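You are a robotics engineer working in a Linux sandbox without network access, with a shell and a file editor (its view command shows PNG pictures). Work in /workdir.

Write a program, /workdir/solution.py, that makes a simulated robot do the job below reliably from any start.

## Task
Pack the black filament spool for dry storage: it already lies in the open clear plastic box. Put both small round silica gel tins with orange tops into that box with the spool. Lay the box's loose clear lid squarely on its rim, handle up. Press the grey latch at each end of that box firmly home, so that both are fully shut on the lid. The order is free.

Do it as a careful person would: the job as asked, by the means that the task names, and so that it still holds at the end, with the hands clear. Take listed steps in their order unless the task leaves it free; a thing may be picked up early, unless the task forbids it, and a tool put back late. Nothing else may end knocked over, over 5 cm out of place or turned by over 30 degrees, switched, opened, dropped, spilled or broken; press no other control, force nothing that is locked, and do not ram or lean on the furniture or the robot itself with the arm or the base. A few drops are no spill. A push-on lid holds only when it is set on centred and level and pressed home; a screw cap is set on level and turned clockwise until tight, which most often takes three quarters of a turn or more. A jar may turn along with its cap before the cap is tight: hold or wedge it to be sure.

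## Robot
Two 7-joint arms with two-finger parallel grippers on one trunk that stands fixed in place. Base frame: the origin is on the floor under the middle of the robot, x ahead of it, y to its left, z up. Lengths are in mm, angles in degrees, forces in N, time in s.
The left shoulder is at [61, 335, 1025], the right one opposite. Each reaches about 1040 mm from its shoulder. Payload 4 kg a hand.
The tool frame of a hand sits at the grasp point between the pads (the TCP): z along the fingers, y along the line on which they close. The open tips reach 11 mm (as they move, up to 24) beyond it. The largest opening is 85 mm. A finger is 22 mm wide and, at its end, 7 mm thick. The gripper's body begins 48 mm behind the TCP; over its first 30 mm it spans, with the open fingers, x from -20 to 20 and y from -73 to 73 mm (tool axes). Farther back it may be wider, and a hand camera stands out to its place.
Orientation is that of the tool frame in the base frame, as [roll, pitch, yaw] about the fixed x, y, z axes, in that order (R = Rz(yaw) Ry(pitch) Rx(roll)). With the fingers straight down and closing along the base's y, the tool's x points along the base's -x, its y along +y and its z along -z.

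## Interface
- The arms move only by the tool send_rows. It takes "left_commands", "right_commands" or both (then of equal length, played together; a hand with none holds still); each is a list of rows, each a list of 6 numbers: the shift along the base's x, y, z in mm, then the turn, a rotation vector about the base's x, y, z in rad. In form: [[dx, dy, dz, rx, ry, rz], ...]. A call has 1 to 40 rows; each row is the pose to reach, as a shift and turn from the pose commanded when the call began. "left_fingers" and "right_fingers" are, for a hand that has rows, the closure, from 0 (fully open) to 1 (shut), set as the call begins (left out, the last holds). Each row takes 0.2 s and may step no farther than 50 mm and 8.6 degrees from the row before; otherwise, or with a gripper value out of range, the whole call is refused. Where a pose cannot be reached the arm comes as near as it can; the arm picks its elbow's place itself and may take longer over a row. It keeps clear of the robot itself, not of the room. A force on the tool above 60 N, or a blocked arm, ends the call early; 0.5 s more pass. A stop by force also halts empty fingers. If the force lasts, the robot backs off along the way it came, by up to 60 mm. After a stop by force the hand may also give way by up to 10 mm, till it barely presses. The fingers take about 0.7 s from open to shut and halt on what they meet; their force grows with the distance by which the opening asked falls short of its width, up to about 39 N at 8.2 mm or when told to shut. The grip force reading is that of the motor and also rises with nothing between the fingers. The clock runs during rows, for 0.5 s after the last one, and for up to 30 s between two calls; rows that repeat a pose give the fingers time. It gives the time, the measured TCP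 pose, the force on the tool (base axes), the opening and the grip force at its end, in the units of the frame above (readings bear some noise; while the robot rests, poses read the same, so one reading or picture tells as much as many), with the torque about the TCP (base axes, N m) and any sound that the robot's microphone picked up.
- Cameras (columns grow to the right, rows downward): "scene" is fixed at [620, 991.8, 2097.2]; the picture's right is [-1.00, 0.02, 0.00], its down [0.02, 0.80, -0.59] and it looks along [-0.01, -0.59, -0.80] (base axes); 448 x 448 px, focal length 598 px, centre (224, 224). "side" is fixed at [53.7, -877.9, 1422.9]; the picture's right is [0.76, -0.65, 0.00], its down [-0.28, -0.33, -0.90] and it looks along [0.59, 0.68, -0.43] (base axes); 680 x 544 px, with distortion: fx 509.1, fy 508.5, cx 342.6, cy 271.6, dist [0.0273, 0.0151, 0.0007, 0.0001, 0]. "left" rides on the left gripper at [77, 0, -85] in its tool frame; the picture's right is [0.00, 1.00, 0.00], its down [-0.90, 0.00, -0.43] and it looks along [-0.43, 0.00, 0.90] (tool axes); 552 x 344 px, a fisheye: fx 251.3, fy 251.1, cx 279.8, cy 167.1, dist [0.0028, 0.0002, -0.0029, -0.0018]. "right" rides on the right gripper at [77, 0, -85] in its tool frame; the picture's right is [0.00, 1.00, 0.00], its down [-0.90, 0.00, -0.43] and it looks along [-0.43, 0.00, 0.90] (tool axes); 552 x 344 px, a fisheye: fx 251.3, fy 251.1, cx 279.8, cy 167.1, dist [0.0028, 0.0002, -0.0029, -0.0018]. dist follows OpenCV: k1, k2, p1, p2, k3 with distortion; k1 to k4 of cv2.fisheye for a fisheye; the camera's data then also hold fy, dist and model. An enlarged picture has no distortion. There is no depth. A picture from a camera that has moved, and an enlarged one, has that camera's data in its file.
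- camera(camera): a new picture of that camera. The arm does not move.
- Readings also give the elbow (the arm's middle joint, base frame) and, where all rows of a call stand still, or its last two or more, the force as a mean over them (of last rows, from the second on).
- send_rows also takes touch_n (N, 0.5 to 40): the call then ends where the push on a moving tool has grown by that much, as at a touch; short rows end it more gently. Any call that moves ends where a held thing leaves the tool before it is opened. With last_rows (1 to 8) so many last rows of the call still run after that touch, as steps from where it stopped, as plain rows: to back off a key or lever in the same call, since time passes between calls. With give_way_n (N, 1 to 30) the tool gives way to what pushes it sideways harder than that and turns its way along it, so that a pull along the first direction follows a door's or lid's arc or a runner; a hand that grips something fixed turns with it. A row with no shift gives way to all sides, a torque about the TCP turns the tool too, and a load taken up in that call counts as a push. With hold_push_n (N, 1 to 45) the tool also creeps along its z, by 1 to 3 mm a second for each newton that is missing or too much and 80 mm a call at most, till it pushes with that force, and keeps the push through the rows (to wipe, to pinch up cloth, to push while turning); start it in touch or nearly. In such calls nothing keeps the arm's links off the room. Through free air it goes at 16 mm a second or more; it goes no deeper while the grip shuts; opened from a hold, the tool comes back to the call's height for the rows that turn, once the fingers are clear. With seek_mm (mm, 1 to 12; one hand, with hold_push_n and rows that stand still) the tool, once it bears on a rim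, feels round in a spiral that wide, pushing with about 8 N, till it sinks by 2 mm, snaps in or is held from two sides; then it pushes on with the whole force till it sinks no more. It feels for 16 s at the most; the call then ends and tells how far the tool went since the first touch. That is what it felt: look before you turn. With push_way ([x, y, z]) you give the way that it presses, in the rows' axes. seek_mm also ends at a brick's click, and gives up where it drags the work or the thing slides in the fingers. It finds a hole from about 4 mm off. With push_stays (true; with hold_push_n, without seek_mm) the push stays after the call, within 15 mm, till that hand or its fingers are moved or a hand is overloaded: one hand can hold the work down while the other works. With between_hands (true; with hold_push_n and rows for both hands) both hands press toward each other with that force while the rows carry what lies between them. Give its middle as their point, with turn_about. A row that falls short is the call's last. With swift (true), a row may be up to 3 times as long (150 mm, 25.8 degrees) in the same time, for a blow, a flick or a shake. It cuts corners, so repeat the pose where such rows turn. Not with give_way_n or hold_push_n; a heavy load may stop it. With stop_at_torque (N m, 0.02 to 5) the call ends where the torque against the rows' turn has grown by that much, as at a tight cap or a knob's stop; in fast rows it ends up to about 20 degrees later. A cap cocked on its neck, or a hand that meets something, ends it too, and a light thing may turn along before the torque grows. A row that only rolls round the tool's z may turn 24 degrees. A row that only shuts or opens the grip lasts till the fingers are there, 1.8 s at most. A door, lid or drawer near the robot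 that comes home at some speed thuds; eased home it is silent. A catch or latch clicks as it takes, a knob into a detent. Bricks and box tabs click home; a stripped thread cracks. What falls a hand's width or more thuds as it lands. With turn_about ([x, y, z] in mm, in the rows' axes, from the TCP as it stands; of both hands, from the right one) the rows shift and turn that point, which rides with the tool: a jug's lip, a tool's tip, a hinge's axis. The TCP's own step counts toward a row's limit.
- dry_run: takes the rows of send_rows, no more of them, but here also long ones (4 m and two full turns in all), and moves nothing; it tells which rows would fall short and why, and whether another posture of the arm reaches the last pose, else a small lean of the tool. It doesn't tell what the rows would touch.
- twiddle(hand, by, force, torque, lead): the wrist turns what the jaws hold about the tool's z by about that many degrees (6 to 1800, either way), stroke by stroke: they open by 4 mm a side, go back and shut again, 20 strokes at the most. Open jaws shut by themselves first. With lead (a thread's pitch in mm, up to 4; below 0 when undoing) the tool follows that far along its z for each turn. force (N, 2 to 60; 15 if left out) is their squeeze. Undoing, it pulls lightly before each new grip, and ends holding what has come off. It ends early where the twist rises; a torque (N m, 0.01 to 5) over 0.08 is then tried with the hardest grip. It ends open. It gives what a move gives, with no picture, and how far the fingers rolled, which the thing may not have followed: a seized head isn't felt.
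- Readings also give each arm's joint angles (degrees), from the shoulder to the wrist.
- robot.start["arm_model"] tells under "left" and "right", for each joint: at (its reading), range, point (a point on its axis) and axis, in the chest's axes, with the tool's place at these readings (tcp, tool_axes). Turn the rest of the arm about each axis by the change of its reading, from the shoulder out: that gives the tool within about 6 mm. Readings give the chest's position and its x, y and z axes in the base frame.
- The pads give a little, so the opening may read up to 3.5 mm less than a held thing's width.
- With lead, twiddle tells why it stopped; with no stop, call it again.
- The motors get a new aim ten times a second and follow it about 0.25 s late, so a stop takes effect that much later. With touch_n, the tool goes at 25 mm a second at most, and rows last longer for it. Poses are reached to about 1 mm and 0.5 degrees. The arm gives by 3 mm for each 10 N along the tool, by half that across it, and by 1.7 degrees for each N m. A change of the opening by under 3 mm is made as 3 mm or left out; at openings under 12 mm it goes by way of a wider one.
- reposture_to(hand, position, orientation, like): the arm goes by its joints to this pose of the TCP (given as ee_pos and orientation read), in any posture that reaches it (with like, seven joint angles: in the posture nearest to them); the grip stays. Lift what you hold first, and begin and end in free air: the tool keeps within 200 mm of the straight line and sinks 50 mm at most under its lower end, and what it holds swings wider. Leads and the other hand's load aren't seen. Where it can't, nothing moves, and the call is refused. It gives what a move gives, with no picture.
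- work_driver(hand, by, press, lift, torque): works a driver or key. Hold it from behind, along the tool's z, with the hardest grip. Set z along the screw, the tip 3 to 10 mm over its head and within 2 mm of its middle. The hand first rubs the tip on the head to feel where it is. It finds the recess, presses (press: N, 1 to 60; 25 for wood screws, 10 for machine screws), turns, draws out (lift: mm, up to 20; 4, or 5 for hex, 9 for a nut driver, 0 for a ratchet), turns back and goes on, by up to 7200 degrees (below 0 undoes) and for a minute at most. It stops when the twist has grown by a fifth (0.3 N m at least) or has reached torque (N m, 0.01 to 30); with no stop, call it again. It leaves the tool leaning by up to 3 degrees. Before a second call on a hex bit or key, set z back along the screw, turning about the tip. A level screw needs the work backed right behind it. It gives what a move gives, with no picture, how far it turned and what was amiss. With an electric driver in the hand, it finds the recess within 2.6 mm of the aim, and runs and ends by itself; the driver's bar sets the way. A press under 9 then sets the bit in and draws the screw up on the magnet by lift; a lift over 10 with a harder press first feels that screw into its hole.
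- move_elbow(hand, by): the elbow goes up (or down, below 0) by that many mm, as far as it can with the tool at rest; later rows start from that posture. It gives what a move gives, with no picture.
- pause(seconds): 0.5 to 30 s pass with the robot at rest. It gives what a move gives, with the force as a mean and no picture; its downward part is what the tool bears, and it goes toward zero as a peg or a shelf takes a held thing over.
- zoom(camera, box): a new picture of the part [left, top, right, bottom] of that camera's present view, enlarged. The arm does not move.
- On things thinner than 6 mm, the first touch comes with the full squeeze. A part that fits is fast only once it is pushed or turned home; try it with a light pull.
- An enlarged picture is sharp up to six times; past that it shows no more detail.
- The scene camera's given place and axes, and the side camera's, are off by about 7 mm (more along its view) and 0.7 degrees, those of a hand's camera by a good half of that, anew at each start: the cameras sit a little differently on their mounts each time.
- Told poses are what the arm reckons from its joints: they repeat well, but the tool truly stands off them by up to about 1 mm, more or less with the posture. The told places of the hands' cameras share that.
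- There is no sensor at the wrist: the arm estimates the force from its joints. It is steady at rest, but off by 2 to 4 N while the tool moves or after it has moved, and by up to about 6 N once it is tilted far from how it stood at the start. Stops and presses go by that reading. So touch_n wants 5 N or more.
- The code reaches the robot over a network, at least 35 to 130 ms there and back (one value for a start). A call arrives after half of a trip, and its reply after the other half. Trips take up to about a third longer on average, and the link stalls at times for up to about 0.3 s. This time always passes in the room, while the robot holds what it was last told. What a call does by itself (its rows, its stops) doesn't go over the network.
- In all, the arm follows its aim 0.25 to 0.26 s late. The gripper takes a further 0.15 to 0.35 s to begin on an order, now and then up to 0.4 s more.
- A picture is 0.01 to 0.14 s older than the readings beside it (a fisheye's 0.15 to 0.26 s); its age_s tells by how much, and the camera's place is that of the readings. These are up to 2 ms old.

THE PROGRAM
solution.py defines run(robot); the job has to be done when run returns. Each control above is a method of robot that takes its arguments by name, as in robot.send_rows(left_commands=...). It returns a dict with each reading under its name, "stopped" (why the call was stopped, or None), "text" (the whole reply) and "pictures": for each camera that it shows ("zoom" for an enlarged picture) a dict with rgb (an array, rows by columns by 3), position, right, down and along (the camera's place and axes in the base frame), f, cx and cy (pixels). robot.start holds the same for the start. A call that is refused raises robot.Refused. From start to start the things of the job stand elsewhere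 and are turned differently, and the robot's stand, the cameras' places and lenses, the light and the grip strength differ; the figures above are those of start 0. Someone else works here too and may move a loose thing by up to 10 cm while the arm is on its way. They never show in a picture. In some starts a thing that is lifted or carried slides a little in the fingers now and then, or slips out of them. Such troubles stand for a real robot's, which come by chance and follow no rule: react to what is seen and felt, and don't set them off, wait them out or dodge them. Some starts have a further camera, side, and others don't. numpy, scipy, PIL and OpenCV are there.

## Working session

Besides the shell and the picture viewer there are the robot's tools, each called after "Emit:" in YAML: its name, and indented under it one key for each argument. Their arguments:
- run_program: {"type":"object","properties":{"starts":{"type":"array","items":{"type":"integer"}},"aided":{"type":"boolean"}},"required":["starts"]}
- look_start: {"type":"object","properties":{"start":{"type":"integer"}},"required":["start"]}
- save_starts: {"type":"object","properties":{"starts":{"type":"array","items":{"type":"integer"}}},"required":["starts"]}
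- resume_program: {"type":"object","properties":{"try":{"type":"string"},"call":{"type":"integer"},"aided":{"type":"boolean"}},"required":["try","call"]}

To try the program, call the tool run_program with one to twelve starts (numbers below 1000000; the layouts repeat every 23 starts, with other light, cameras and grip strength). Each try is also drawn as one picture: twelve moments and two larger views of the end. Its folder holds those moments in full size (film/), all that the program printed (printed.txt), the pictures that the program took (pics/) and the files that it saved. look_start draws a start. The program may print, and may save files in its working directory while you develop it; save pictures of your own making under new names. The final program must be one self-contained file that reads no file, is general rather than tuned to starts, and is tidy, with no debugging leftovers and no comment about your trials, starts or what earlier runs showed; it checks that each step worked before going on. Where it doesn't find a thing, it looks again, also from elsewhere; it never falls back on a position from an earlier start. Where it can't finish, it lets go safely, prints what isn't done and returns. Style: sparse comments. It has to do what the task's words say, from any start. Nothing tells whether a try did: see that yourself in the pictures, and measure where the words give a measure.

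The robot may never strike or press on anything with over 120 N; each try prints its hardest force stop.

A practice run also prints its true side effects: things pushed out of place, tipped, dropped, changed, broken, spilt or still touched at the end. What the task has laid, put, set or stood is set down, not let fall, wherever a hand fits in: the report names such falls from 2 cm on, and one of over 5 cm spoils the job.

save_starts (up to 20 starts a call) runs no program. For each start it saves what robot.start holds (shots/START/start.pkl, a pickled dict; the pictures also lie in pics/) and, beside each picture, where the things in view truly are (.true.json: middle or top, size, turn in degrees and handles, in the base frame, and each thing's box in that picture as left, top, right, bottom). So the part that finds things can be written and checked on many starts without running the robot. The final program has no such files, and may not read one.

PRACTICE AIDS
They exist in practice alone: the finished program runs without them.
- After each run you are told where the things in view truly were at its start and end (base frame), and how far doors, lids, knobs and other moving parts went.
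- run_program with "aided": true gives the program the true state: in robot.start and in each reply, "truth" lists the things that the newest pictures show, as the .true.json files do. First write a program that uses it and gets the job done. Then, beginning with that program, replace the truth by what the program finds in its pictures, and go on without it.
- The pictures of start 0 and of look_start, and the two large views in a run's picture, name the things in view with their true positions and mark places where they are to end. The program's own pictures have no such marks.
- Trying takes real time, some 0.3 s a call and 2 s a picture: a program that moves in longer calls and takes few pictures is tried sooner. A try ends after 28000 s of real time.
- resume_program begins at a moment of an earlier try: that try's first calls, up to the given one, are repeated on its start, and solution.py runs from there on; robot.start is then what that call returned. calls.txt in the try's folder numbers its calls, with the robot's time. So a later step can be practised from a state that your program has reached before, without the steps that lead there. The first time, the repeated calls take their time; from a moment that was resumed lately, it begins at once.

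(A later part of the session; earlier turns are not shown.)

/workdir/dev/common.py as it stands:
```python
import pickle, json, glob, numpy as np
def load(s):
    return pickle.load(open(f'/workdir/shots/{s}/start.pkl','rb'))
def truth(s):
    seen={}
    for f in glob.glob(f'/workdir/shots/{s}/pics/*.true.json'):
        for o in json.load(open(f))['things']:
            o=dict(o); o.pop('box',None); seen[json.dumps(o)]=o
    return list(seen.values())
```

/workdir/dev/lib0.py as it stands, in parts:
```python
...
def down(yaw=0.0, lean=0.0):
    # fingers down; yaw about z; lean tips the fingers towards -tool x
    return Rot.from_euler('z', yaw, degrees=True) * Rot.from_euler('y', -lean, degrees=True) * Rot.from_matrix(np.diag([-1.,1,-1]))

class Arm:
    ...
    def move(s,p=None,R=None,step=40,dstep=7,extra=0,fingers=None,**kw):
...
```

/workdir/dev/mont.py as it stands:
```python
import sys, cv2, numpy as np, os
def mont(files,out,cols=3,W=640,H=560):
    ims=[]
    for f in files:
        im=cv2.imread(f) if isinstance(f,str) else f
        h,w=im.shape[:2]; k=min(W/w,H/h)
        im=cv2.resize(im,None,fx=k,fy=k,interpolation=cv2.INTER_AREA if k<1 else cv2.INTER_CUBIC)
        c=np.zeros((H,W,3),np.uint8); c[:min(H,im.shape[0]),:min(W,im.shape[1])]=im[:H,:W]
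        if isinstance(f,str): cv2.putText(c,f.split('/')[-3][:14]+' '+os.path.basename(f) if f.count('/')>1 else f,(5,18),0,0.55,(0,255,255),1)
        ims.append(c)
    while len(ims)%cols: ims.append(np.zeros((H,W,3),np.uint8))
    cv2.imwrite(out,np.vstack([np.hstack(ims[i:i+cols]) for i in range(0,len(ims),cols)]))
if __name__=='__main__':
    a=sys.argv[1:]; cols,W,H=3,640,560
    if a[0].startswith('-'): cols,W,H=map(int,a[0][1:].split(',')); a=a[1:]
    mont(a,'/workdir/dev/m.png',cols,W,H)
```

View /workdir/dev/m.png

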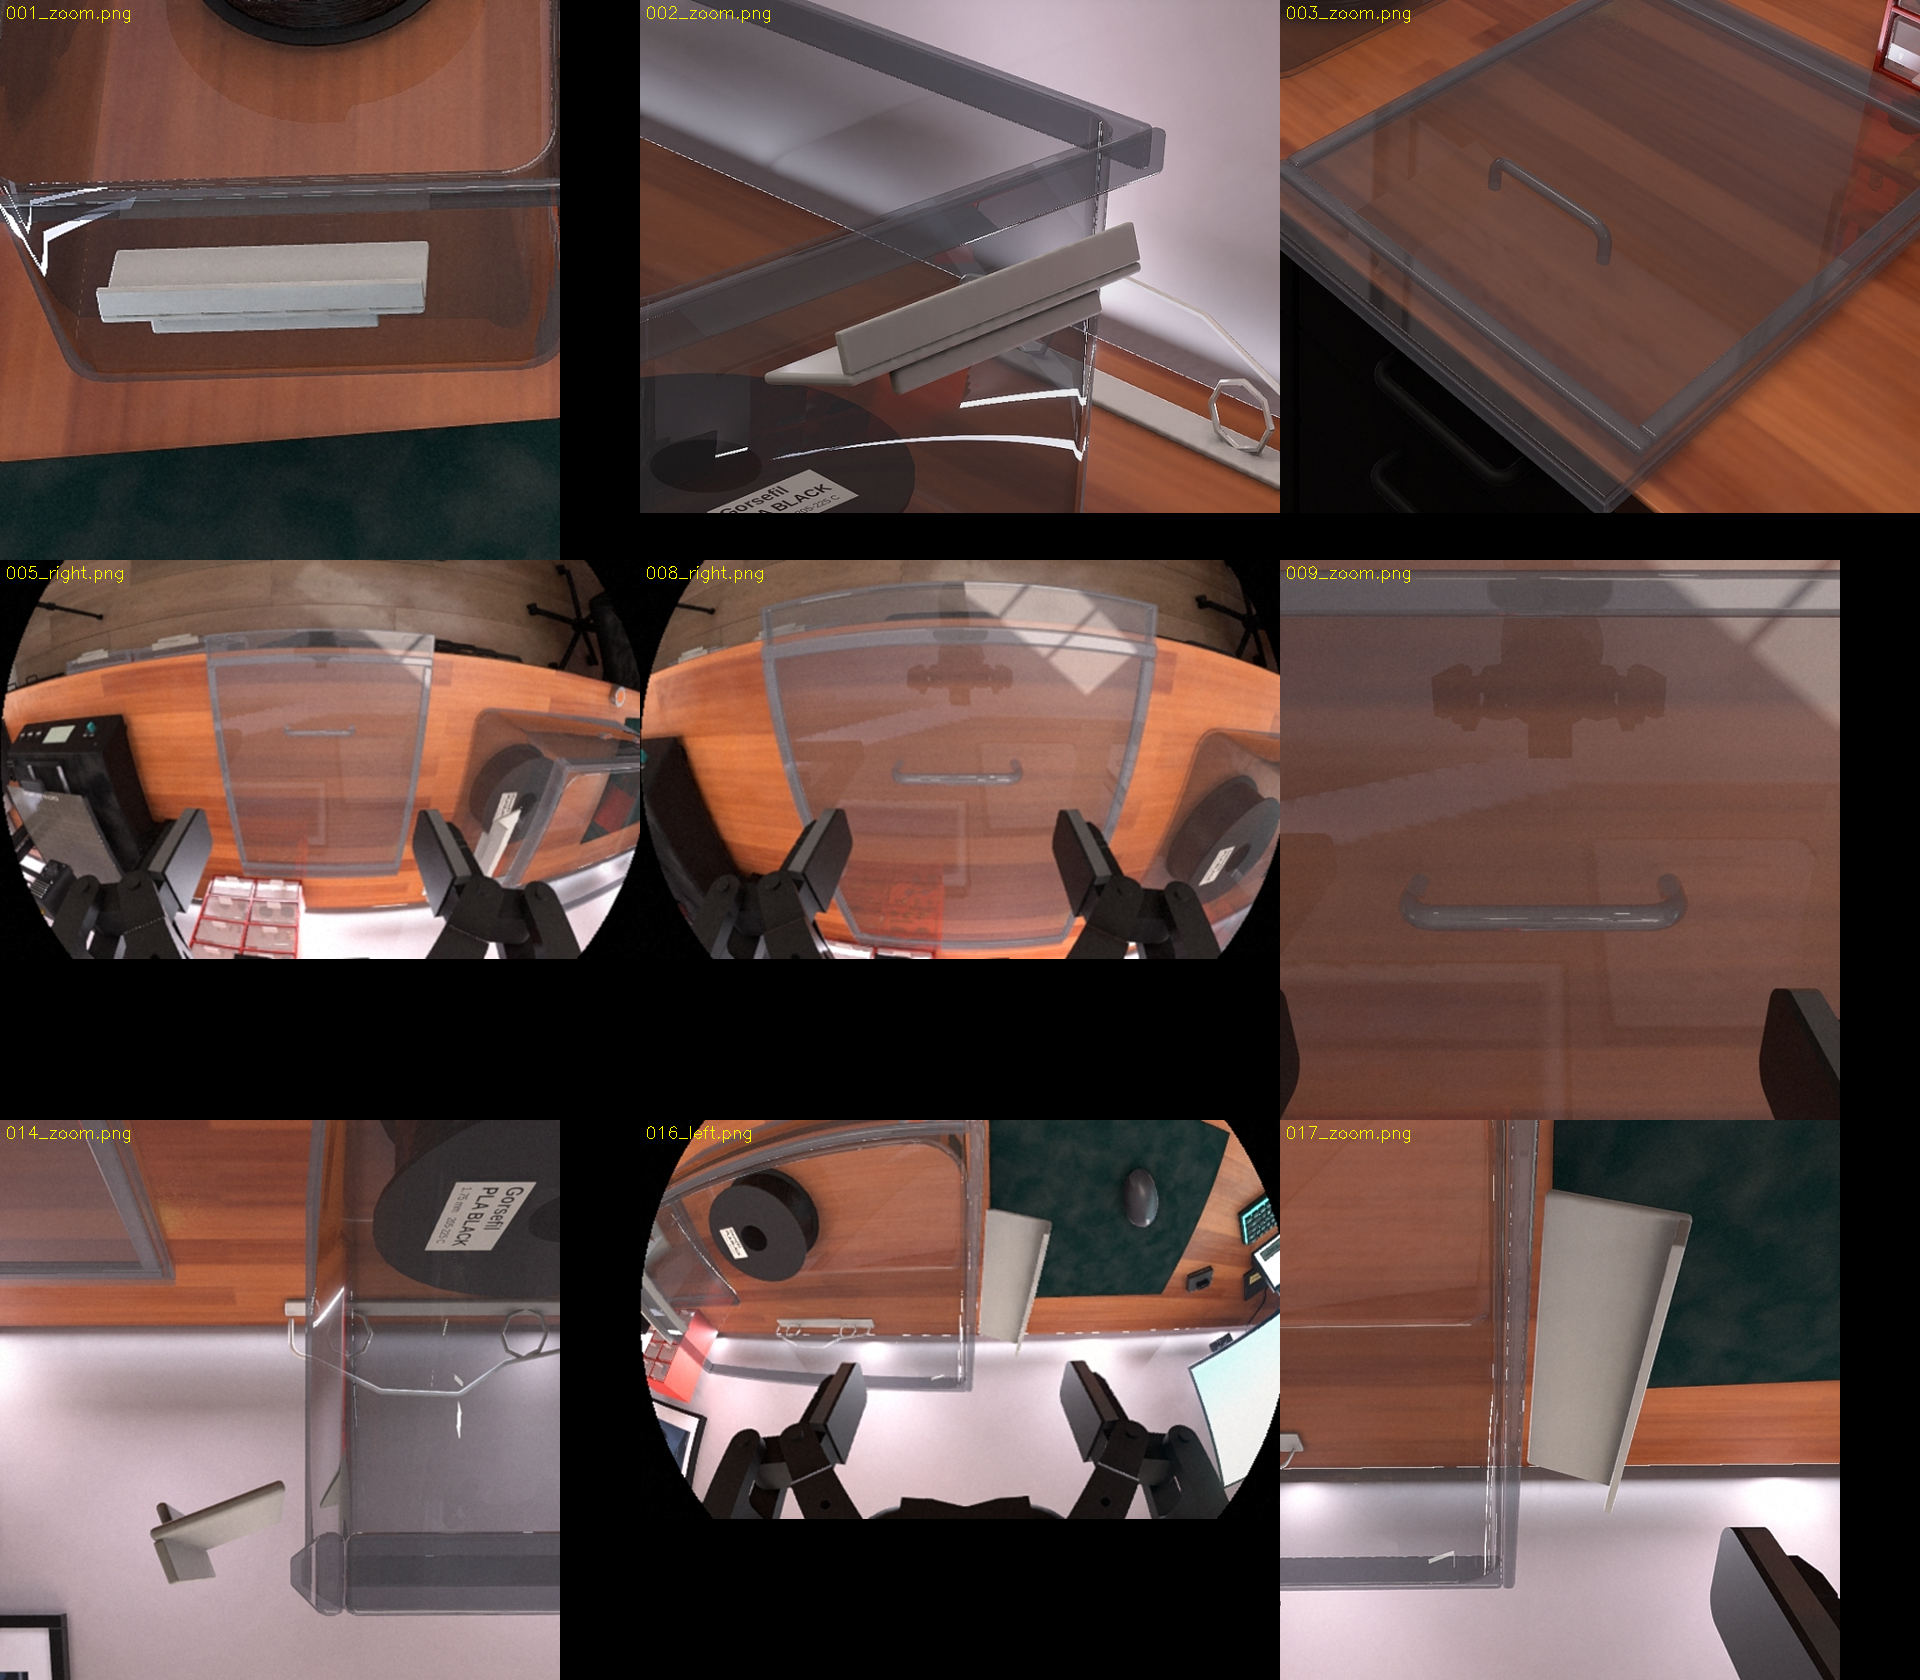

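```bash
cd /workdir; cat >> dev/lib0.py <<'E'

def project(pic, P):
    P=np.asarray(P,float)
    M=np.array([pic['right'],pic['down'],pic['along']],float)
    q=(P-np.asarray(pic['position']))@M.T
    f=pic['f']; fy=pic.get('fy',f); model=pic.get('model')
    if model=='fisheye':
        r=np.hypot(q[...,0],q[...,1]); th=np.arctan2(r,q[...,2]); k=pic['dist']
        d=th*(1+k[0]*th**2+k[1]*th**4+k[2]*th**6+k[3]*th**8)/np.maximum(r,1e-9)
        x,y=q[...,0]*d,q[...,1]*d
    else:
        z=np.where(q[...,2]>1,q[...,2],np.nan)
        x,y=q[...,0]/z,q[...,1]/z
        if model=='radial':
            k1,k2,p1,p2,k3=pic['dist']; r2=x*x+y*y; g=1+k1*r2+k2*r2**2+k3*r2**3
            x,y=x*g+2*p1*x*y+p2*(r2+2*x*x), y*g+p1*(r2+2*y*y)+2*p2*x*y
    return np.stack([pic['cx']+f*x,pic['cy']+fy*y],-1)

def zoom_at(robot,cam,P,half,base=None):
    base=base or robot.camera(camera=cam)['pictures'][cam]
    u,v=project(base,P); h,w=base['rgb'].shape[:2]
    u=np.clip(u,half,w-half); v=np.clip(v,half,h-half)
    return robot.zoom(camera=cam,box=[int(u-half),int(v-half),int(u+half),int(v+half)])['pictures']['zoom']

def cam_pose(eye,target,xdir):
    """tool pose so that the hand camera sits at eye and looks at target; xdir ~ tool x"""
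    a=np.asarray(target,float)-eye; a/=np.linalg.norm(a)
    u=np.asarray(xdir,float); u=u-a*(u@a); u/=np.linalg.norm(u)
    dn=-u; rt=np.cross(dn,a)
    C=np.array([[0,1,0],[-.9035,0,-.4286],[-.4286,0,.9035]])
    R=Rot.from_matrix(np.array([rt,dn,a]).T@C)
    return np.asarray(eye)-R.apply([77,0,-85]),R
E
cat dev/lib0.py > solution.py; cat >> solution.py <<'E'

def run(robot):
    st={'r':robot.start}
    L=Arm(robot,'left',st); R=Arm(robot,'right',st)
    # side camera details
    for P in ([531,-571,750],[531,-229,750],[633,-144,975],[680,-400,770]):
        zoom_at(robot,'side',P,45,robot.start['pictures']['side'])
    # lid's near corner from low down, in front of the desk
    R.move([420,-450,1000],down(0,0))
    R.move([470,-560,800],down(0,40))
    zoom_at(robot,'right',[531,-571,750],70)
    R.move([500,-560,800],down(0,20))
    zoom_at(robot,'right',[531,-571,750],70)
    R.move([600,-560,830],down(0,0))
    zoom_at(robot,'right',[540,-565,750],70)
    R.move([470,-560,830],down(0,20))
    R.move([440,-565,790],down(0,75))
    zoom_at(robot,'right',[531,-571,750],70)
    R.move([440,-565,900],down(0,60))
    R.move([520,-190,1030],down(0,60))
    zoom_at(robot,'right',[720,-180,950],60)
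    R.move([560,-140,1030],down(0,60))
    zoom_at(robot,'right',[640,-140,970],60)
    R.move([700,-140,1050],down(0,0))
    zoom_at(robot,'right',[640,-140,970],70)
    R.move([860,-160,1040],down(0,0))
    zoom_at(robot,'right',[800,-160,970],120)
E
```

```text
(no output)
```

Emit:
run_program:
  starts: [0]
  aided: true

```text
start 0: the program ran to its end; ended at 28 s after 31 calls; force stops 0; side effects: none; picture: runs/004_start0/film.png
truly, at the start (base frame, mm): silica gel tin middle [584.0, 492.0, 751.0], turned 89.0 degrees; low storage box top [800.0, 100.0, 744.0], turned 0.0 degrees; silica gel tin middle [581.0, 275.0, 751.0], turned 94.0 degrees; low storage box lid middle [780.0, -400.0, 765.0], turned -90.0 degrees; low storage box rim top [800.0, 100.0, 980.0], turned 0.0 degrees; low storage box front latch middle [800.0, -182.0, 950.0], turned to 70.0 degrees (shut 0.0, open 70.0); low storage box back latch middle [800.0, 382.0, 950.0], turned to 70.0 degrees (shut 0.0, open 70.0)
truly, at the end (base frame, mm): silica gel tin middle [584.0, 492.0, 751.0], turned 89.0 degrees; low storage box top [800.0, 100.0, 744.0], turned 0.0 degrees; silica gel tin middle [581.0, 275.0, 751.0], turned 94.0 degrees; low storage box lid middle [780.0, -400.0, 765.0], turned -90.0 degrees; low storage box rim top [800.0, 100.0, 980.0], turned 0.0 degrees; low storage box front latch middle [800.0, -182.0, 950.0], turned to 70.0 degrees (shut 0.0, open 70.0); low storage box back latch middle [800.0, 382.0, 950.0], turned to 70.0 degrees (shut 0.0, open 70.0); filament spool middle [810.0, -8.0, 775.0], turned 0.0 degrees; low storage box middle [800.0, 100.0, 860.0], turned 0.0 degrees; left desk unit top drawer middle [778.0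, -50.0, 627.0], slid to 0.0 (shut 0.0, open 400.0)
truly, parts that move: low storage box front latch turns from 0 (shut) to 70 (open) degrees: 70 at the start, 70 to 70 on the way, 70 at the end; low storage box back latch turns from 0 (shut) to 70 (open) degrees: 70 at the start, 70 to 70 on the way, 70 at the end; portal printer power switch slides from 0 (shut) to 14 (open) mm: 0 at the start, 0 to 0 on the way, 0 at the end; middle desk unit top drawer slides from 0 (shut) to 400 (open) mm: 0 at the start, 0 to 0 on the way, 0 at the end; middle desk unit fourth drawer slides from 0 (shut) to 400 (open) mm: 0 at the start, 0 to 0 on the way, 0 at the end; portal printer print head slides from -135 (shut) to 135 (open) mm: -110 at the start, -110 to -110 on the way, -110 at the end; portal printer print button slides from 0 (shut) to 3 (open) mm: -0 at the start, -0 to -0 on the way, -0 at the end; left desk unit top drawer slides from 0 (shut) to 400 (open) mm: 0 at the start, 0 to 0 on the way, 0 at the end
ht_elbow: [-49.2, -722.0, 1134.1]
right hand out of reach, approached as far as the arm can: row 1 (row 1: joint 4 at its end (1 is at the shoulder); short by 35.0 mm and 0.0 degrees)
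right joints allow a turn about the tool's z of: [310.0, -100.0]
chest position: [0.0, -0.0, 1024.9]
chest axes: [[1.0, 0.0, 0.0], [0.0, 1.0, 0.0], [0.0, 0.0, 1.0]]
right goal [ 700. -140. 1050.] got [ 695.4 -145.4 1047.2] [179.8, 1.3, 179.8] F [-0.7, 0.3, 1.7] M [-0.04, -0.05, -0.05] w 85.0 J [14.3, 63.0, -65.7, 5.8, 63.5, 113.2, 159.8] stop None
t: 26.0
left_ee_pos: [370.3, 271.5, 1207.0]
left_orientation: [-180.0, -0.1, 180.0]
left_ft_force: [0.2, 0.0, -1.3]
left_moment: [0.03, 0.14, -0.13]
left_width: 85.0
left_gripper_force: 0.0
left_joint angles: [9.1, 1.4, -1.3, 75.6, 0.0, 103.1, 169.6]
left_elbow: [71.0, 334.0, 1445.1]
right_ee_pos: [695.4, -145.4, 1047.2]
right_orientation: [179.8, 1.3, 179.8]
right_ft_force: [-0.7, 0.3, 1.7]
right_moment: [-0.04, -0.05, -0.05]
right_width: 85.0
right_gripper_force: 0.0
right_joint angles: [14.3, 63.0, -65.7, 5.8, 63.5, 113.2, 159.8]
right_elbow: [423.0, -247.0, 1221.1]
right hand out of reach, approached as far as the arm can: row 12 (row 12: joint 4 at its end (1 is at the shoulder); short by 7.0 mm and 1.0 degrees)
right joints allow a turn about the tool's z of: [330.0, -10.0]
chest position: [0.0, -0.0, 1024.9]
chest axes: [[1.0, 0.0, 0.0], [0.0, 1.0, 0.0], [0.0, 0.0, 1.0]]
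right goal [ 860. -160. 1040.] got [ 696.8 -145.7 1047.4] [179.8, 1.3, 179.8] F [-1.1, 0.8, 0.1] M [-0.06, -0.11, -0.06] w 85.0 J [15.7, 63.6, -65.0, 2.4, 64.2, 114.0, 161.8] stop None
t: 27.3
left_ee_pos: [370.3, 271.4, 1207.0]
left_orientation: [-180.0, -0.1, 179.9]
left_ft_force: [0.3, 0.0, -1.3]
left_moment: [-0.02, 0.13, -0.1]
left_width: 85.0
left_gripper_force: 0.1
left_joint angles: [9.1, 1.4, -1.3, 75.5, 0.0, 103.1, 169.6]
left_elbow: [71.0, 334.0, 1445.1]
right_ee_pos: [696.8, -145.7, 1047.4]
right_orientation: [179.8, 1.3, 179.8]
right_ft_force: [-1.1, 0.8, 0.1]
right_moment: [-0.06, -0.11, -0.06]
right_width: 85.0
right_gripper_force: 0.1
right_joint angles: [15.7, 63.6, -65.0, 2.4, 64.2, 114.0, 161.8]
right_elbow: [422.8, -237.1, 1217.0]
right hand out of reach, approached as far as the arm can: row 1 (row 1: joint 4 at its end (1 is at the shoulder); short by 31.0 mm and 0.0 degrees)
right joints allow a turn about the tool's z of: [330.0, -10.0]
chest position: [0.0, -0.0, 1024.9]
chest axes: [[1.0, 0.0, 0.0], [0.0, 1.0, 0.0], [0.0, 0.0, 1.0]]
```

```bash
cd /workdir/runs/004_start0; grep goal printed.txt; cd pics; python3 /workdir/dev/mont.py -4,480,480 *_zoom.png
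```

```text
right goal [ 420. -450. 1000.] got [ 419.9 -449.7  999.4] [179.7, 0.0, -180.0] F [0.0, 0.8, 1.1] M [-0.21, -0.06, -0.02] w 85.0 J [-65.3, 25.3, -66.0, 99.6, 24.0, 71.2, 173.4] stop None
right goal [ 470. -560.  800.] got [ 470.4 -560.3  799.8] [179.9, 40.1, 179.9] F [-0.2, 0.1, 1.1] M [0.31, 0.14, -0.12] w 85.0 J [-51.8, 40.1, -5.6, 132.1, 53.1, -32.3, 173.5] stop None
right goal [ 500. -560.  800.] got [ 500.3 -559.5  800.2] [-179.9, 19.9, -180.0] F [-2.5, 1.4, -0.6] M [-0.01, -0.45, -0.1] w 85.0 J [-67.4, 48.9, -50.7, 112.5, 65.2, 27.4, 155.8] stop None
right goal [ 600. -560.  830.] got [ 599.6 -559.4  829.6] [-180.0, 0.0, -179.9] F [-1.4, -0.5, -0.1] M [-0.05, -0.25, 0.08] w 85.0 J [-46.2, 59.9, -52.3, 70.8, 46.6, 70.4, 173.9] stop None
right goal [ 470. -560.  830.] got [ 470.7 -560.2  830.2] [-180.0, 20.0, -179.9] F [-0.4, 0.3, 0.4] M [0.1, -0.18, -0.01] w 85.0 J [-75.4, 46.7, -58.8, 115.8, 63.3, 31.3, 158.5] stop None
right goal [ 440. -565.  790.] got [ 441.3 -564.5  789.8] [179.8, 75.2, 179.8] F [-0.5, 0.5, 0.7] M [0.12, 0.16, -0.08] w 85.0 J [-123.7, 114.6, -66.1, 134.4, 166.2, 22.5, 135.6] stop None
right goal [ 440. -565.  900.] got [ 441.2 -563.7  900. ] [-179.8, 59.9, -179.7] F [-0.7, 0.5, 0.7] M [0.09, -0.19, -0.14] w 85.0 J [-111.2, 78.9, -85.3, 140.0, 136.3, 31.8, 120.0] stop None
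right goal [ 520. -190. 1030.] got [ 450.7 -521.4  916.8] [179.8, 59.6, -179.8] F [-2.0, -0.4, -0.9] M [0.07, -0.3, -0.15] w 85.0 J [-104.6, 75.9, -88.9, 145.0, 139.7, 40.4, 108.0] stop None
right goal [ 560. -140. 1030.] got [ 452.6 -519.4  917.4] [179.9, 59.6, -179.7] F [-1.7, -0.3, -0.3] M [0.01, -0.29, -0.17] w 85.0 J [-103.9, 75.8, -89.1, 145.1, 139.8, 41.0, 107.5] stop None
right goal [ 700. -140. 1050.] got [ 695.4 -145.4 1047.2] [179.8, 1.3, 179.8] F [-0.7, 0.3, 1.7] M [-0.04, -0.05, -0.05] w 85.0 J [14.3, 63.0, -65.7, 5.8, 63.5, 113.2, 159.8] stop None
right goal [ 860. -160. 1040.] got [ 696.8 -145.7 1047.4] [179.8, 1.3, 179.8] F [-1.1, 0.8, 0.1] M [-0.06, -0.11, -0.06] w 85.0 J [15.7, 63.6, -65.0, 2.4, 64.2, 114.0, 161.8] stop None
```

View /workdir/dev/m.png

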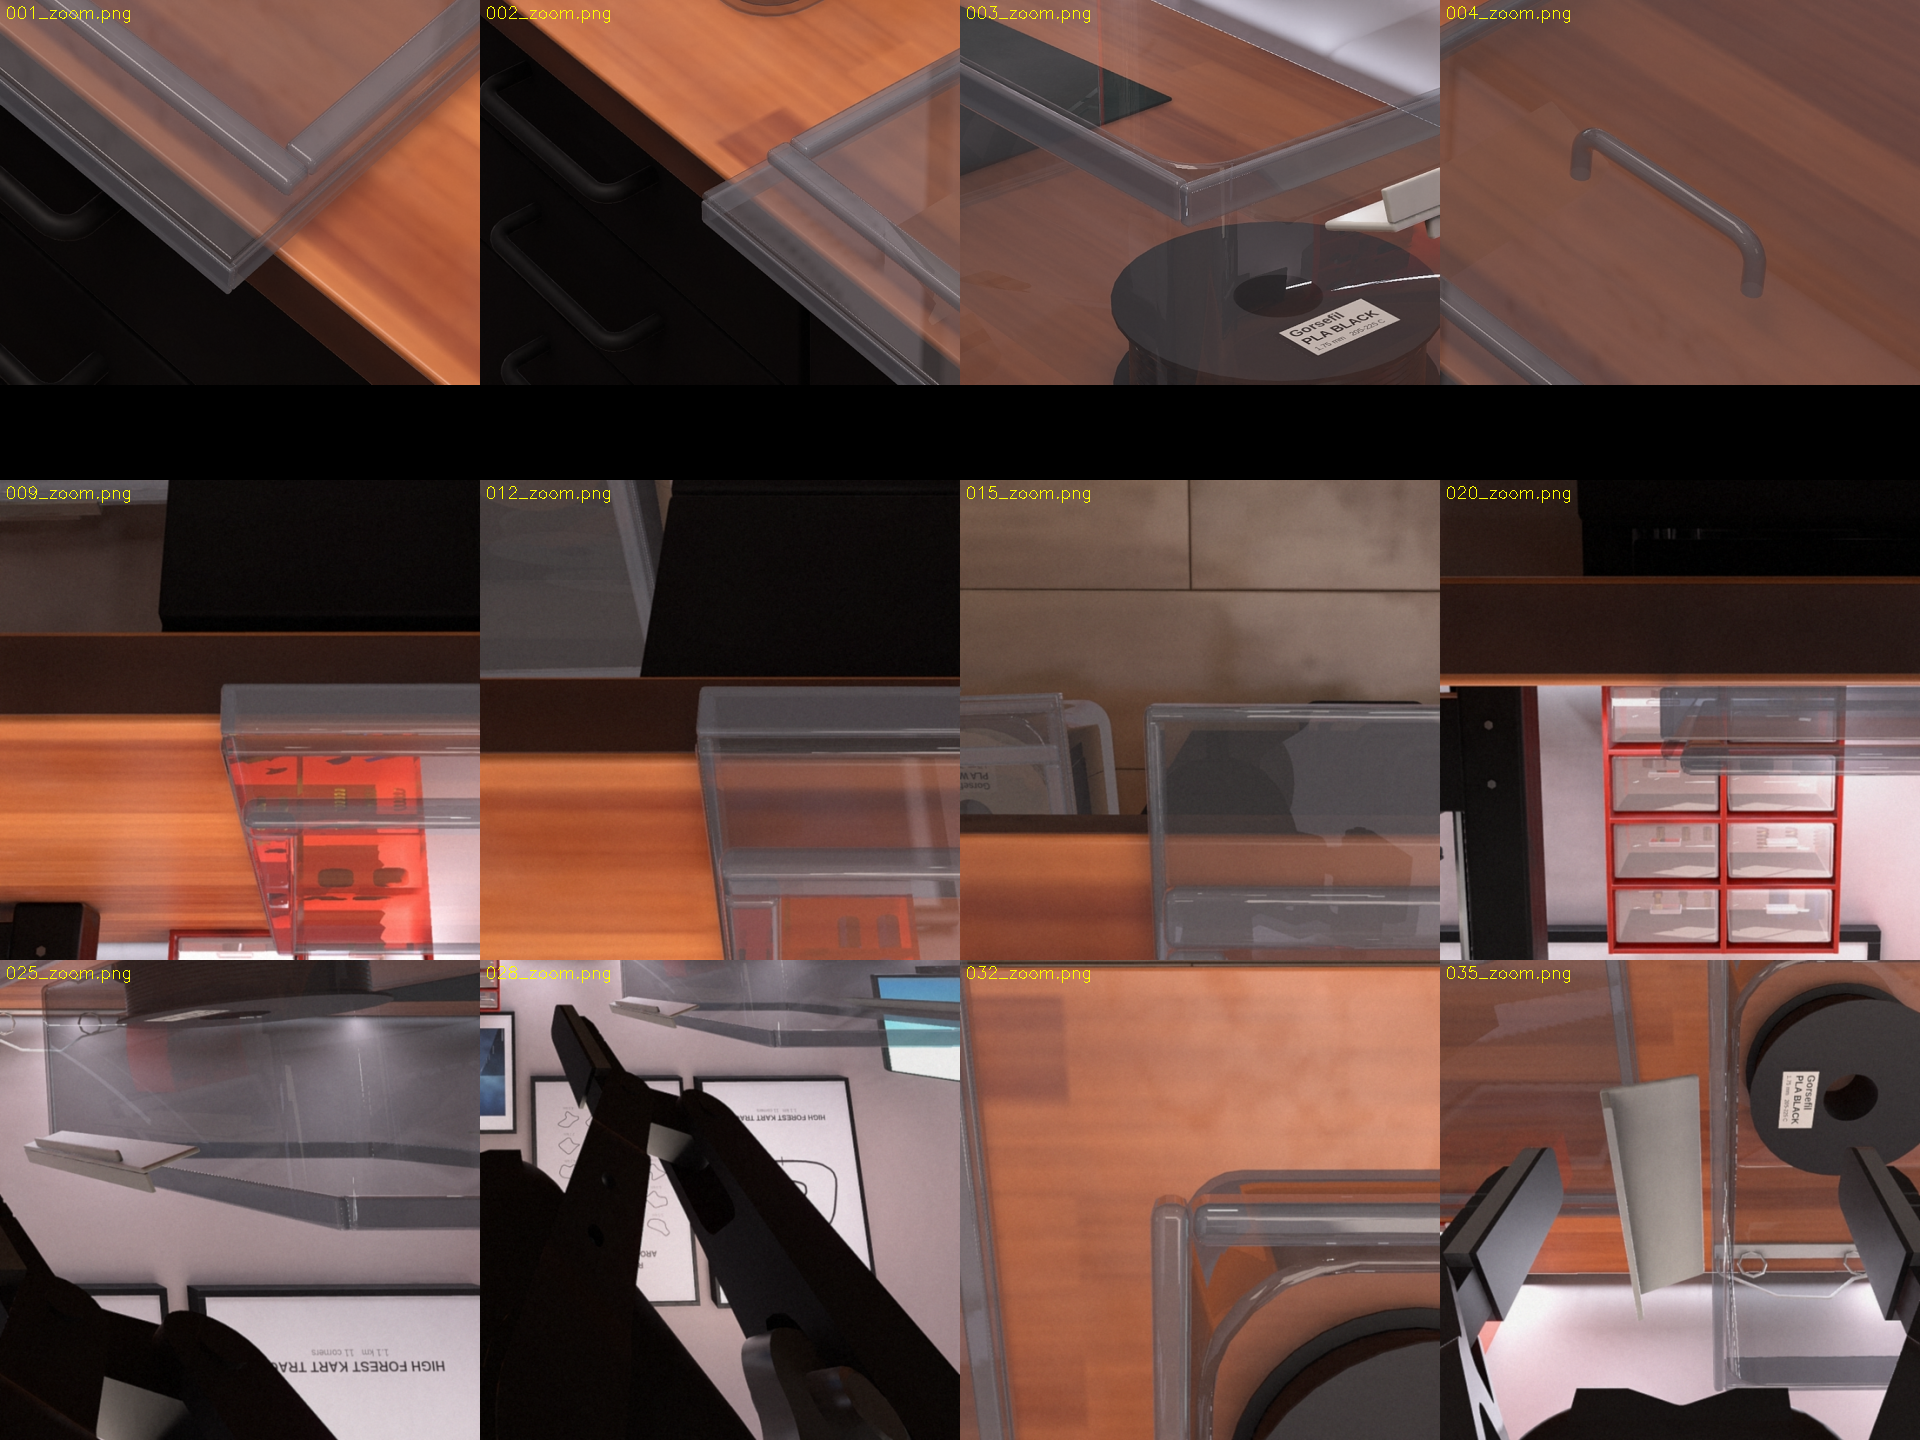

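```bash
cd /workdir; cat > dev/kin.py <<'E'
import numpy as np
from scipy.spatial.transform import Rotation as Rot
def skew(a): return np.array([[0,-a[2],a[1]],[a[2],0,-a[0]],[-a[1],a[0],0]])
class Kin:
    def __init__(s,start,side):
        m=start['arm_model'][side]; c=np.array(start['chest position']); A=np.array(start['chest axes']).T
        s.at=np.array(m['at']); s.lo,s.hi=np.array(m['range']).T
        s.pt=np.array(m['point'])@A.T+c; ax=np.array(m['axis'])@A.T; s.ax=ax/np.linalg.norm(ax,axis=1)[:,None]
        s.tcp=A@m['tcp']+c; s.R0=Rot.from_matrix(A@np.array(m['tool_axes']).T).as_matrix()
        s.K=np.array([skew(a) for a in s.ax]); s.K2=s.K@s.K
    def fk(s,q):
        d=np.radians(np.asarray(q)-s.at); R=np.eye(3); t=np.zeros(3); pts=[]; axs=[]
        E=np.eye(3)+np.sin(d)[:,None,None]*s.K+(1-np.cos(d))[:,None,None]*s.K2
        for i in range(7):
            p=R@s.pt[i]+t; pts.append(p); axs.append(R@s.ax[i])
            R=R@E[i]; t=p-R@s.pt[i]
        return R@s.tcp+t,R@s.R0,np.array(pts),np.array(axs)
    def ik(s,p,R,q,n=60,margin=3):
        q=np.array(q,float); mid=(s.lo+s.hi)/2; half=(s.hi-s.lo)/2
        for it in range(n):
            P,Q,pts,axs=s.fk(q)
            e=np.r_[p-P,300*Rot.from_matrix(R@Q.T).as_rotvec()]
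            if np.linalg.norm(e)<0.5 and it>8: break
            J=np.vstack([np.cross(axs,P-pts).T,300*axs.T])
            Ji=J.T@np.linalg.inv(J@J.T+400*np.eye(6))
            z=-0.15*((q-mid)/half)**5*(it<n-15)
            dq=Ji@e+(z-Ji@(J@z))
            dq*=min(1,0.35/np.abs(dq).max())
            q=np.clip(q+np.degrees(dq),s.lo+margin,s.hi-margin)
        return q,np.linalg.norm(e)
E
cd dev; cat > t_ik.py <<'E'
from common import *; from kin import *; from lib0 import *
st=load(0); K={s:Kin(st,s) for s in('left','right')}
print(K['right'].fk([14.3, 63.0, -65.7, 5.8, 63.5, 113.2, 159.8])[0], K['right'].fk([-123.7, 114.6, -66.1, 134.4, 166.2, 22.5, 135.6])[0])
def t(side,p,R,name=''):
    k=K[side]; best=None
    for j7 in (-120,0,120):
        q0=k.at.copy(); q0[6]=j7; q0[0]=0;q0[1]=30
        q,e=k.ik(np.array(p,float),R.as_matrix(),q0)
        if best is None or e<best[1]-1: best=(q,e)
    q,e=best
    print(name,side,p,np.round(q),round(e,1),'elbow',np.round(k.fk(q)[2][3]))
for lean in (0,20,30,40,50,60):
    print('lean',lean)
    t('right',[800,0,1011],down(0,lean),'place near')
    t('right',[800,0,1060],down(0,lean),'place near hi')
    t('right',[800,200,1060],down(0,lean),'place far hi')
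    t('right',[680,-400,783],down(90,lean),'pick +90')
    t('right',[680,-400,783],down(-90,lean),'pick -90')
    t('right',[680,-400,1060],down(-90,lean),'pick -90 hi')
    t('right',[680,-400,1060],down(90,lean),'pick +90 hi')
    t('left',[750,200,760],down(0,lean),'tin')
    t('left',[750,200,1020],down(0,lean),'tin hi')
E
python3 t_ik.py
```

```text
[ 695.37015209 -145.50693009 1047.10304104] [ 441.37671668 -564.51867208  789.4589978 ]
lean 0
place near right [800, 0, 1011] [  13.   76.   47.    5.  -62.  111. -172.] 256.5 elbow [ 461. -246. 1122.]
place near hi right [800, 0, 1060] [  11.   74.   43.    5.  -63.  114. -172.] 282.5 elbow [ 460. -257. 1133.]
place far hi right [800, 200, 1060] [  20.   82.   35.    5.  -63.  110. -172.] 417.9 elbow [ 455. -195. 1079.]
pick +90 right [680, -400, 783] [ -9.  57.  -6.  63.   6.  59. -87.] 0.0 elbow [ 409. -392. 1252.]
pick -90 right [680, -400, 783] [-15.  59. -20.  63.  20.  61.  85.] 0.0 elbow [ 405. -432. 1243.]
pick -90 hi right [680, -400, 1060] [-11.  50. -18.  28.  14. 103.  92.] 0.4 elbow [ 373. -396. 1298.]
pick +90 hi right [680, -400, 1060] [ -8.  49.  -5.  29.   4. 102. -85.] 0.4 elbow [ 373. -378. 1302.]
tin left [750, 200, 760] [  1.  76. -41.  33.  41.  78. 157.] 0.4 elbow [ 468.  326. 1129.]
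tin hi left [750, 200, 1020] [   9.   66.   56.    5.  -58.  113. -172.] 93.9 elbow [ 444.  277. 1189.]
lean 20
place near right [800, 0, 1011] [  27.   68.   57.    5.  -49.   92. -172.] 163.5 elbow [ 415. -160. 1175.]
place near hi right [800, 0, 1060] [  24.   66.   57.    5.  -52.   97. -172.] 173.8 elbow [ 418. -181. 1189.]
place far hi right [800, 200, 1060] [  27.   74.   53.    5.  -56.   99. -172.] 337.8 elbow [ 427. -155. 1134.]
pick +90 right [680, -400, 783] [-21.  62. -13.  57.  -9.  66. -72.] 0.0 elbow [ 405. -469. 1222.]
pick -90 right [680, -400, 783] [ -2.  59. -12.  65.  34.  63.  68.] 0.0 elbow [ 420. -350. 1242.]
pick -90 hi right [680, -400, 1060] [ -0.  48. -12.  35.  29.  99.  86.] 0.3 elbow [ 371. -337. 1308.]
pick +90 hi right [680, -400, 1060] [-18.  54. -13.  22. -10. 108. -82.] 0.1 elbow [ 383. -442. 1271.]
tin left [750, 200, 760] [  27.   60.   29.   73.  -36.   35. -169.] 0.5 elbow [ 389.  170. 1233.]
tin hi left [750, 200, 1020] [  33.   49.   55.   53.  -41.   73. -172.] 0.3 elbow [ 332.  163. 1299.]
lean 30
place near right [800, 0, 1011] [ 24.  61. -31.  24.  45.  74. 142.] 0.4 elbow [ 397. -189. 1233.]
place near hi right [800, 0, 1060] [ 29.  65. -29.   5.  43.  86. 152.] 22.5 elbow [ 396. -152. 1204.]
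place far hi right [800, 200, 1060] [  32.   72.   60.    5.  -51.   91. -172.] 302.7 elbow [ 406. -125. 1149.]
pick +90 right [680, -400, 783] [-26.  67. -15.  52. -15.  72. -66.] 0.1 elbow [ 405. -502. 1194.]
pick -90 right [680, -400, 783] [ 4. 61. -8. 64. 41. 67. 61.] 0.0 elbow [ 428. -310. 1228.]
pick -90 hi right [680, -400, 1060] [ 5. 48. -9. 38. 36. 99. 83.] 0.2 elbow [ 372. -308. 1306.]
pick +90 hi right [680, -400, 1060] [-23.  58. -18.  18. -15. 111. -83.] 0.2 elbow [ 387. -472. 1248.]
tin left [750, 200, 760] [  26.   56.   22.   85.  -40.   15. -162.] 0.4 elbow [ 379.  182. 1256.]
tin hi left [750, 200, 1020] [  37.   41.   47.   70.  -33.   51. -171.] 0.4 elbow [ 287.  170. 1341.]
lean 40
place near right [800, 0, 1011] [ 21.  53. -29.  48.  55.  56. 126.] 0.1 elbow [ 374. -216. 1280.]
place near hi right [800, 0, 1060] [ 22.  52. -29.  40.  51.  62. 132.] 0.2 elbow [ 367. -210. 1286.]
place far hi right [800, 200, 1060] [  38.   71.   66.    5.  -45.   82. -172.] 273.2 elbow [ 380.  -90. 1156.]
pick +90 right [680, -400, 783] [-29.  72. -18.  46. -20.  79. -62.] 0.1 elbow [ 405. -531. 1157.]
pick -90 right [680, -400, 783] [10. 65. -5. 62. 46. 71. 56.] 0.0 elbow [ 436. -272. 1205.]
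pick -90 hi right [680, -400, 1060] [10. 49. -4. 41. 42. 98. 80.] 0.2 elbow [ 375. -278. 1299.]
pick +90 hi right [680, -400, 1060] [-26.  62. -22.  15. -21. 113. -83.] 0.4 elbow [ 391. -499. 1222.]
tin left [750, 200, 760] [  17.   55.    4.   94.  -42.  -10. -152.] 0.1 elbow [ 391.  233. 1266.]
tin hi left [750, 200, 1020] [  39.   36.   42.   83.  -32.   31. -170.] 0.5 elbow [ 256.  178. 1365.]
lean 50
place near right [800, 0, 1011] [ 23.  49. -22.  62.  68.  44. 107.] 0.1 elbow [ 351. -212. 1305.]
place near hi right [800, 0, 1060] [ 23.  47. -24.  57.  63.  48. 115.] 0.1 elbow [ 343. -217. 1315.]
place far hi right [800, 200, 1060] [ 46.  77.   3.   5.  31.  78. 139.] 186.2 elbow [ 349.  -38. 1118.]
pick +90 right [680, -400, 783] [-32.  78. -20.  39. -25.  87. -60.] 0.2 elbow [ 406. -552. 1112.]
pick -90 right [680, -400, 783] [15. 69. -1. 58. 51. 77. 52.] 0.1 elbow [ 442. -236. 1174.]
pick -90 hi right [680, -400, 1060] [15. 51.  1. 44. 48. 98. 77.] 0.2 elbow [ 378. -248. 1287.]
pick +90 hi right [680, -400, 1060] [-29.  67. -27.  13. -26. 114. -84.] 8.5 elbow [ 395. -522. 1192.]
tin left [750, 200, 760] [   4.   60.  -18.  100.  -35.  -37. -147.] 0.2 elbow [ 421.  309. 1240.]
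tin hi left [750, 200, 1020] [  39.   32.   35.   95.  -34.   10. -165.] 0.4 elbow [ 242.  193. 1379.]
lean 60
place near right [800, 0, 1011] [  68.   71.   88.   75.  -82.   34. -167.] 0.1 elbow [ 220.   37. 1156.]
place near hi right [800, 0, 1060] [  67.   70.   95.   71.  -81.   41. -170.] 0.0 elbow [ 223.   32. 1163.]
place far hi right [800, 200, 1060] [ 48.  73.  -6.   6.  53.  63. 124.] 0.4 elbow [ 333.  -35. 1151.]
pick +90 right [680, -400, 783] [-33.  86. -22.  29. -30.  96. -59.] 0.4 elbow [ 408. -565. 1057.]
pick -90 right [680, -400, 783] [19. 75.  2. 54. 54. 83. 49.] 0.1 elbow [ 447. -206. 1135.]
pick -90 hi right [680, -400, 1060] [20. 54.  7. 46. 52. 98. 74.] 0.1 elbow [ 383. -218. 1271.]
pick +90 hi right [680, -400, 1060] [-31.  71. -33.  11. -29. 114. -85.] 15.5 elbow [ 396. -542. 1162.]
tin left [750, 200, 760] [  -5.   69.  -32.  104.  -25.  -59. -143.] 0.2 elbow [ 450.  367. 1179.]
tin hi left [750, 200, 1020] [  28.   30.   16.  103.  -37.  -13. -157.] 0.2 elbow [ 252.  234. 1387.]
```

```bash
cd /workdir; cat dev/kin.py >> dev/lib0.py; cat >> dev/lib0.py <<'E'

def tool(yaw,lean=0.0):
    return Rot.from_euler('z',yaw,degrees=True)*Rot.from_euler('y',-lean,degrees=True)*Rot.from_matrix(np.diag([1.,-1,-1]))
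def repost(arm,p,R,seed=None):
    k=Kin(arm.robot.start,arm.side)
    if seed is None: seed=[0,35,0,70,0,70,0]
    q,e=k.ik(np.array(p,float),R.as_matrix(),seed)
    r=arm.robot.reposture_to(hand=arm.side,position=[float(x) for x in p],orientation=list(R.as_euler('xyz',degrees=True)),like=list(q))
    print('repost',np.round(q),e,r[arm.side+'_joint angles'],r[arm.side+'_ee_pos'],r['t'],r['stopped'])
    arm.p=np.array(p,float); arm.R=R; arm.st['r']=r
    return r
def tr(r,names=('lid','latch')):
    for o in r.get('truth',[]):
        if any(n in o['name'] for n in names): print('   T',{k:v for k,v in o.items() if k in('name','centre','yaw','tilt','foot_top_z','handles','now','top')})
E
cat dev/lib0.py > solution.py; cat >> solution.py <<'E'

def run(robot):
    st={'r':robot.start}
    L=Arm(robot,'left',st); R=Arm(robot,'right',st)
    repost(R,[560,-400,1100],tool(0,10))
    robot.camera(camera='right')
    R.move([700,-400,1000],tool(0,25))
    robot.camera(camera='right')
    R.move([680,-380,880],tool(-90,40))
    robot.camera(camera='right')
    R.move([680,-400,830],fingers=0.5,extra=3)
    robot.camera(camera='right')
    R.move([680,-400,785],step=10,touch_n=8)
    r=R.move(fingers=1,extra=5); print(r['text'])
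    r=robot.camera(camera='right'); tr(r)
    R.move([680,-400,815],step=5)
    r=robot.pause(seconds=1.5); print(r['text'])
    r=zoom_at(robot,'side',[750,-400,800],160,robot.start['pictures']['side'])
    r=robot.camera(camera='side'); tr(r)
    R.move([680,-400,900],step=10)
    r=robot.pause(seconds=1.5); print(r['text'])
    r=zoom_at(robot,'side',[750,-400,870],160,robot.start['pictures']['side'])
    r=robot.camera(camera='side'); tr(r)
    r=robot.camera(camera='right'); tr(r)
    r=robot.pause(seconds=10); print(r['text'])
    r=robot.camera(camera='side'); tr(r)
E
```

```text
(no output)
```

Emit:
run_program:
  starts: [0]
  aided: true

```text
start 0: the program ran to its end; ended at 39 s after 22 calls; force stops 0; side effects: box low lid is still touched; picture: runs/005_start0/film.png
truly, at the start (base frame, mm): silica gel tin middle [584.0, 492.0, 751.0], turned 89.0 degrees; low storage box top [800.0, 100.0, 744.0], turned 0.0 degrees; silica gel tin middle [581.0, 275.0, 751.0], turned 94.0 degrees; low storage box lid middle [780.0, -400.0, 765.0], turned -90.0 degrees; low storage box rim top [800.0, 100.0, 980.0], turned 0.0 degrees; low storage box front latch middle [800.0, -182.0, 950.0], turned to 70.0 degrees (shut 0.0, open 70.0); low storage box back latch middle [800.0, 382.0, 950.0], turned to 70.0 degrees (shut 0.0, open 70.0)
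truly, at the end (base frame, mm): silica gel tin middle [584.0, 492.0, 751.0], turned 89.0 degrees; low storage box top [800.0, 100.0, 744.0], turned 0.0 degrees; silica gel tin middle [581.0, 275.0, 751.0], turned 94.0 degrees; low storage box lid middle [769.0, -399.0, 847.0], turned -90.0 degrees; low storage box rim top [800.0, 100.0, 980.0], turned 0.0 degrees; low storage box front latch middle [800.0, -182.0, 950.0], turned to 70.0 degrees (shut 0.0, open 70.0); low storage box back latch middle [800.0, 382.0, 950.0], turned to 70.0 degrees (shut 0.0, open 70.0); middle desk unit top drawer middle [778.0, -418.0, 627.0], slid to 0.0 (shut 0.0, open 400.0); middle desk unit fourth drawer middle [778.0, -418.0, 525.0], slid to 0.0 (shut 0.0, open 400.0); bed spring middle [1064.0, -461.0, 884.0], turned -97.0 degrees; bed spring middle [1063.0, -487.0, 884.0], turned -87.0 degrees; shaft coupler middle [1066.0, -464.0, 949.0], turned -90.0 degrees; bed spring middle [1063.0, -514.0, 884.0], turned -87.0 degrees; shaft coupler middle [1069.0, -498.0, 949.0], turned -107.0 degrees; model tyre middle [1073.0, -472.0, 818.0], turned -95.0 degrees; brass nozzle middle [1062.0, -460.0, 757.0], turned -99.0 degrees
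truly, parts that move: low storage box front latch turns from 0 (shut) to 70 (open) degrees: 70 at the start, 70 to 70 on the way, 70 at the end; low storage box back latch turns from 0 (shut) to 70 (open) degrees: 70 at the start, 70 to 70 on the way, 70 at the end; middle desk unit top drawer slides from 0 (shut) to 400 (open) mm: 0 at the start, 0 to 0 on the way, 0 at the end; orange organiser top row left drawer slides from 0 (shut) to 80 (open) mm: 0 at the start, 0 to 0 on the way, 0 at the end; orange organiser second row left drawer slides from 0 (shut) to 80 (open) mm: 0 at the start, 0 to 0 on the way, 0 at the end; middle desk unit fourth drawer slides from 0 (shut) to 400 (open) mm: 0 at the start, 0 to 0 on the way, 0 at the end; portal printer power switch slides from 0 (shut) to 14 (open) mm: 0 at the start, 0 to 0 on the way, 0 at the end; left desk unit top drawer slides from 0 (shut) to 400 (open) mm: 0 at the start, 0 to 0 on the way, 0 at the end
 169.6]
left_elbow: [71.0, 334.0, 1445.1]
right_ee_pos: [679.9, -400.0, 900.2]
right_orientation: [-179.6, -40.0, -90.4]
right_ft_force: [-0.8, -0.5, -3.0]
right_mean force: [-0.62, -0.71, -3.04]
right_moment: [0.01, -0.15, -0.22]
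right_width: 9.4
right_gripper_force: 39.2
right_joint angles: [30.6, 60.8, 47.5, 60.1, -0.1, 71.0, -92.2]
right_elbow: [382.1, -148.9, 1225.9]
chest position: [0.1, -0.0, 1024.9]
chest axes: [[1.0, 0.0, -0.0001], [0.0, 1.0, 0.0], [0.0001, 0.0, 1.0]]
   T {'name': 'low storage box lid', 'centre': [768.0, -399.0, 847.0], 'yaw': -90.0, 'tilt': 20, 'foot_top_z': [740.0, 953.0], 'handles': [[680.0, -400.0, 897.0]]}
   T {'name': 'low storage box front latch', 'centre': [800.0, -182.0, 950.0], 'handles': [[800.0, -199.0, 946.0]], 'now': 70.0}
   T {'name': 'low storage box back latch', 'centre': [800.0, 382.0, 950.0], 'handles': [[800.0, 399.0, 946.0]], 'now': 70.0}
   T {'name': 'low storage box lid', 'centre': [768.0, -400.0, 846.0], 'yaw': -90.0, 'tilt': 19, 'foot_top_z': [740.0, 953.0], 'handles': [[680.0, -400.0, 897.0]]}
   T {'name': 'low storage box front latch', 'centre': [800.0, -182.0, 950.0], 'handles': [[800.0, -199.0, 946.0]], 'now': 70.0}
   T {'name': 'low storage box back latch', 'centre': [800.0, 382.0, 950.0], 'handles': [[800.0, 399.0, 946.0]], 'now': 70.0}
t: 38.8
left_ee_pos: [370.3, 271.4, 1207.0]
left_orientation: [-180.0, -0.1, 179.9]
left_ft_force: [0.1, 0.1, 0.2]
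left_mean force: [0.2, 0.13, 0.09]
left_moment: [0.06, 0.14, 0.01]
left_width: 85.0
left_gripper_force: 0.1
left_joint angles: [9.1, 1.4, -1.3, 75.5, 0.0, 103.1, 169.6]
left_elbow: [71.0, 334.0, 1445.1]
right_ee_pos: [680.0, -400.5, 899.7]
right_orientation: [179.8, -39.9, -90.0]
right_ft_force: [-0.3, 0.0, -2.9]
right_mean force: [-0.41, -0.87, -1.69]
right_moment: [0.01, 0.11, 0.14]
right_width: 9.4
right_gripper_force: 38.5
right_joint angles: [30.3, 61.0, 47.3, 59.6, -0.1, 71.5, -91.9]
right_elbow: [383.0, -150.0, 1225.1]
chest position: [0.1, -0.1, 1024.9]
chest axes: [[1.0, 0.0, -0.0001], [0.0, 1.0, 0.0001], [0.0001, -0.0001, 1.0]]
   T {'name': 'low storage box lid', 'centre': [768.0, -399.0, 847.0], 'yaw': -90.0, 'tilt': 19, 'foot_top_z': [740.0, 953.0], 'handles': [[680.0, -400.0, 897.0]]}
   T {'name': 'low storage box front latch', 'centre': [800.0, -182.0, 950.0], 'handles': [[800.0, -199.0, 946.0]], 'now': 70.0}
   T {'name': 'low storage box back latch', 'centre': [800.0, 382.0, 950.0], 'handles': [[800.0, 399.0, 946.0]], 'now': 70.0}
```

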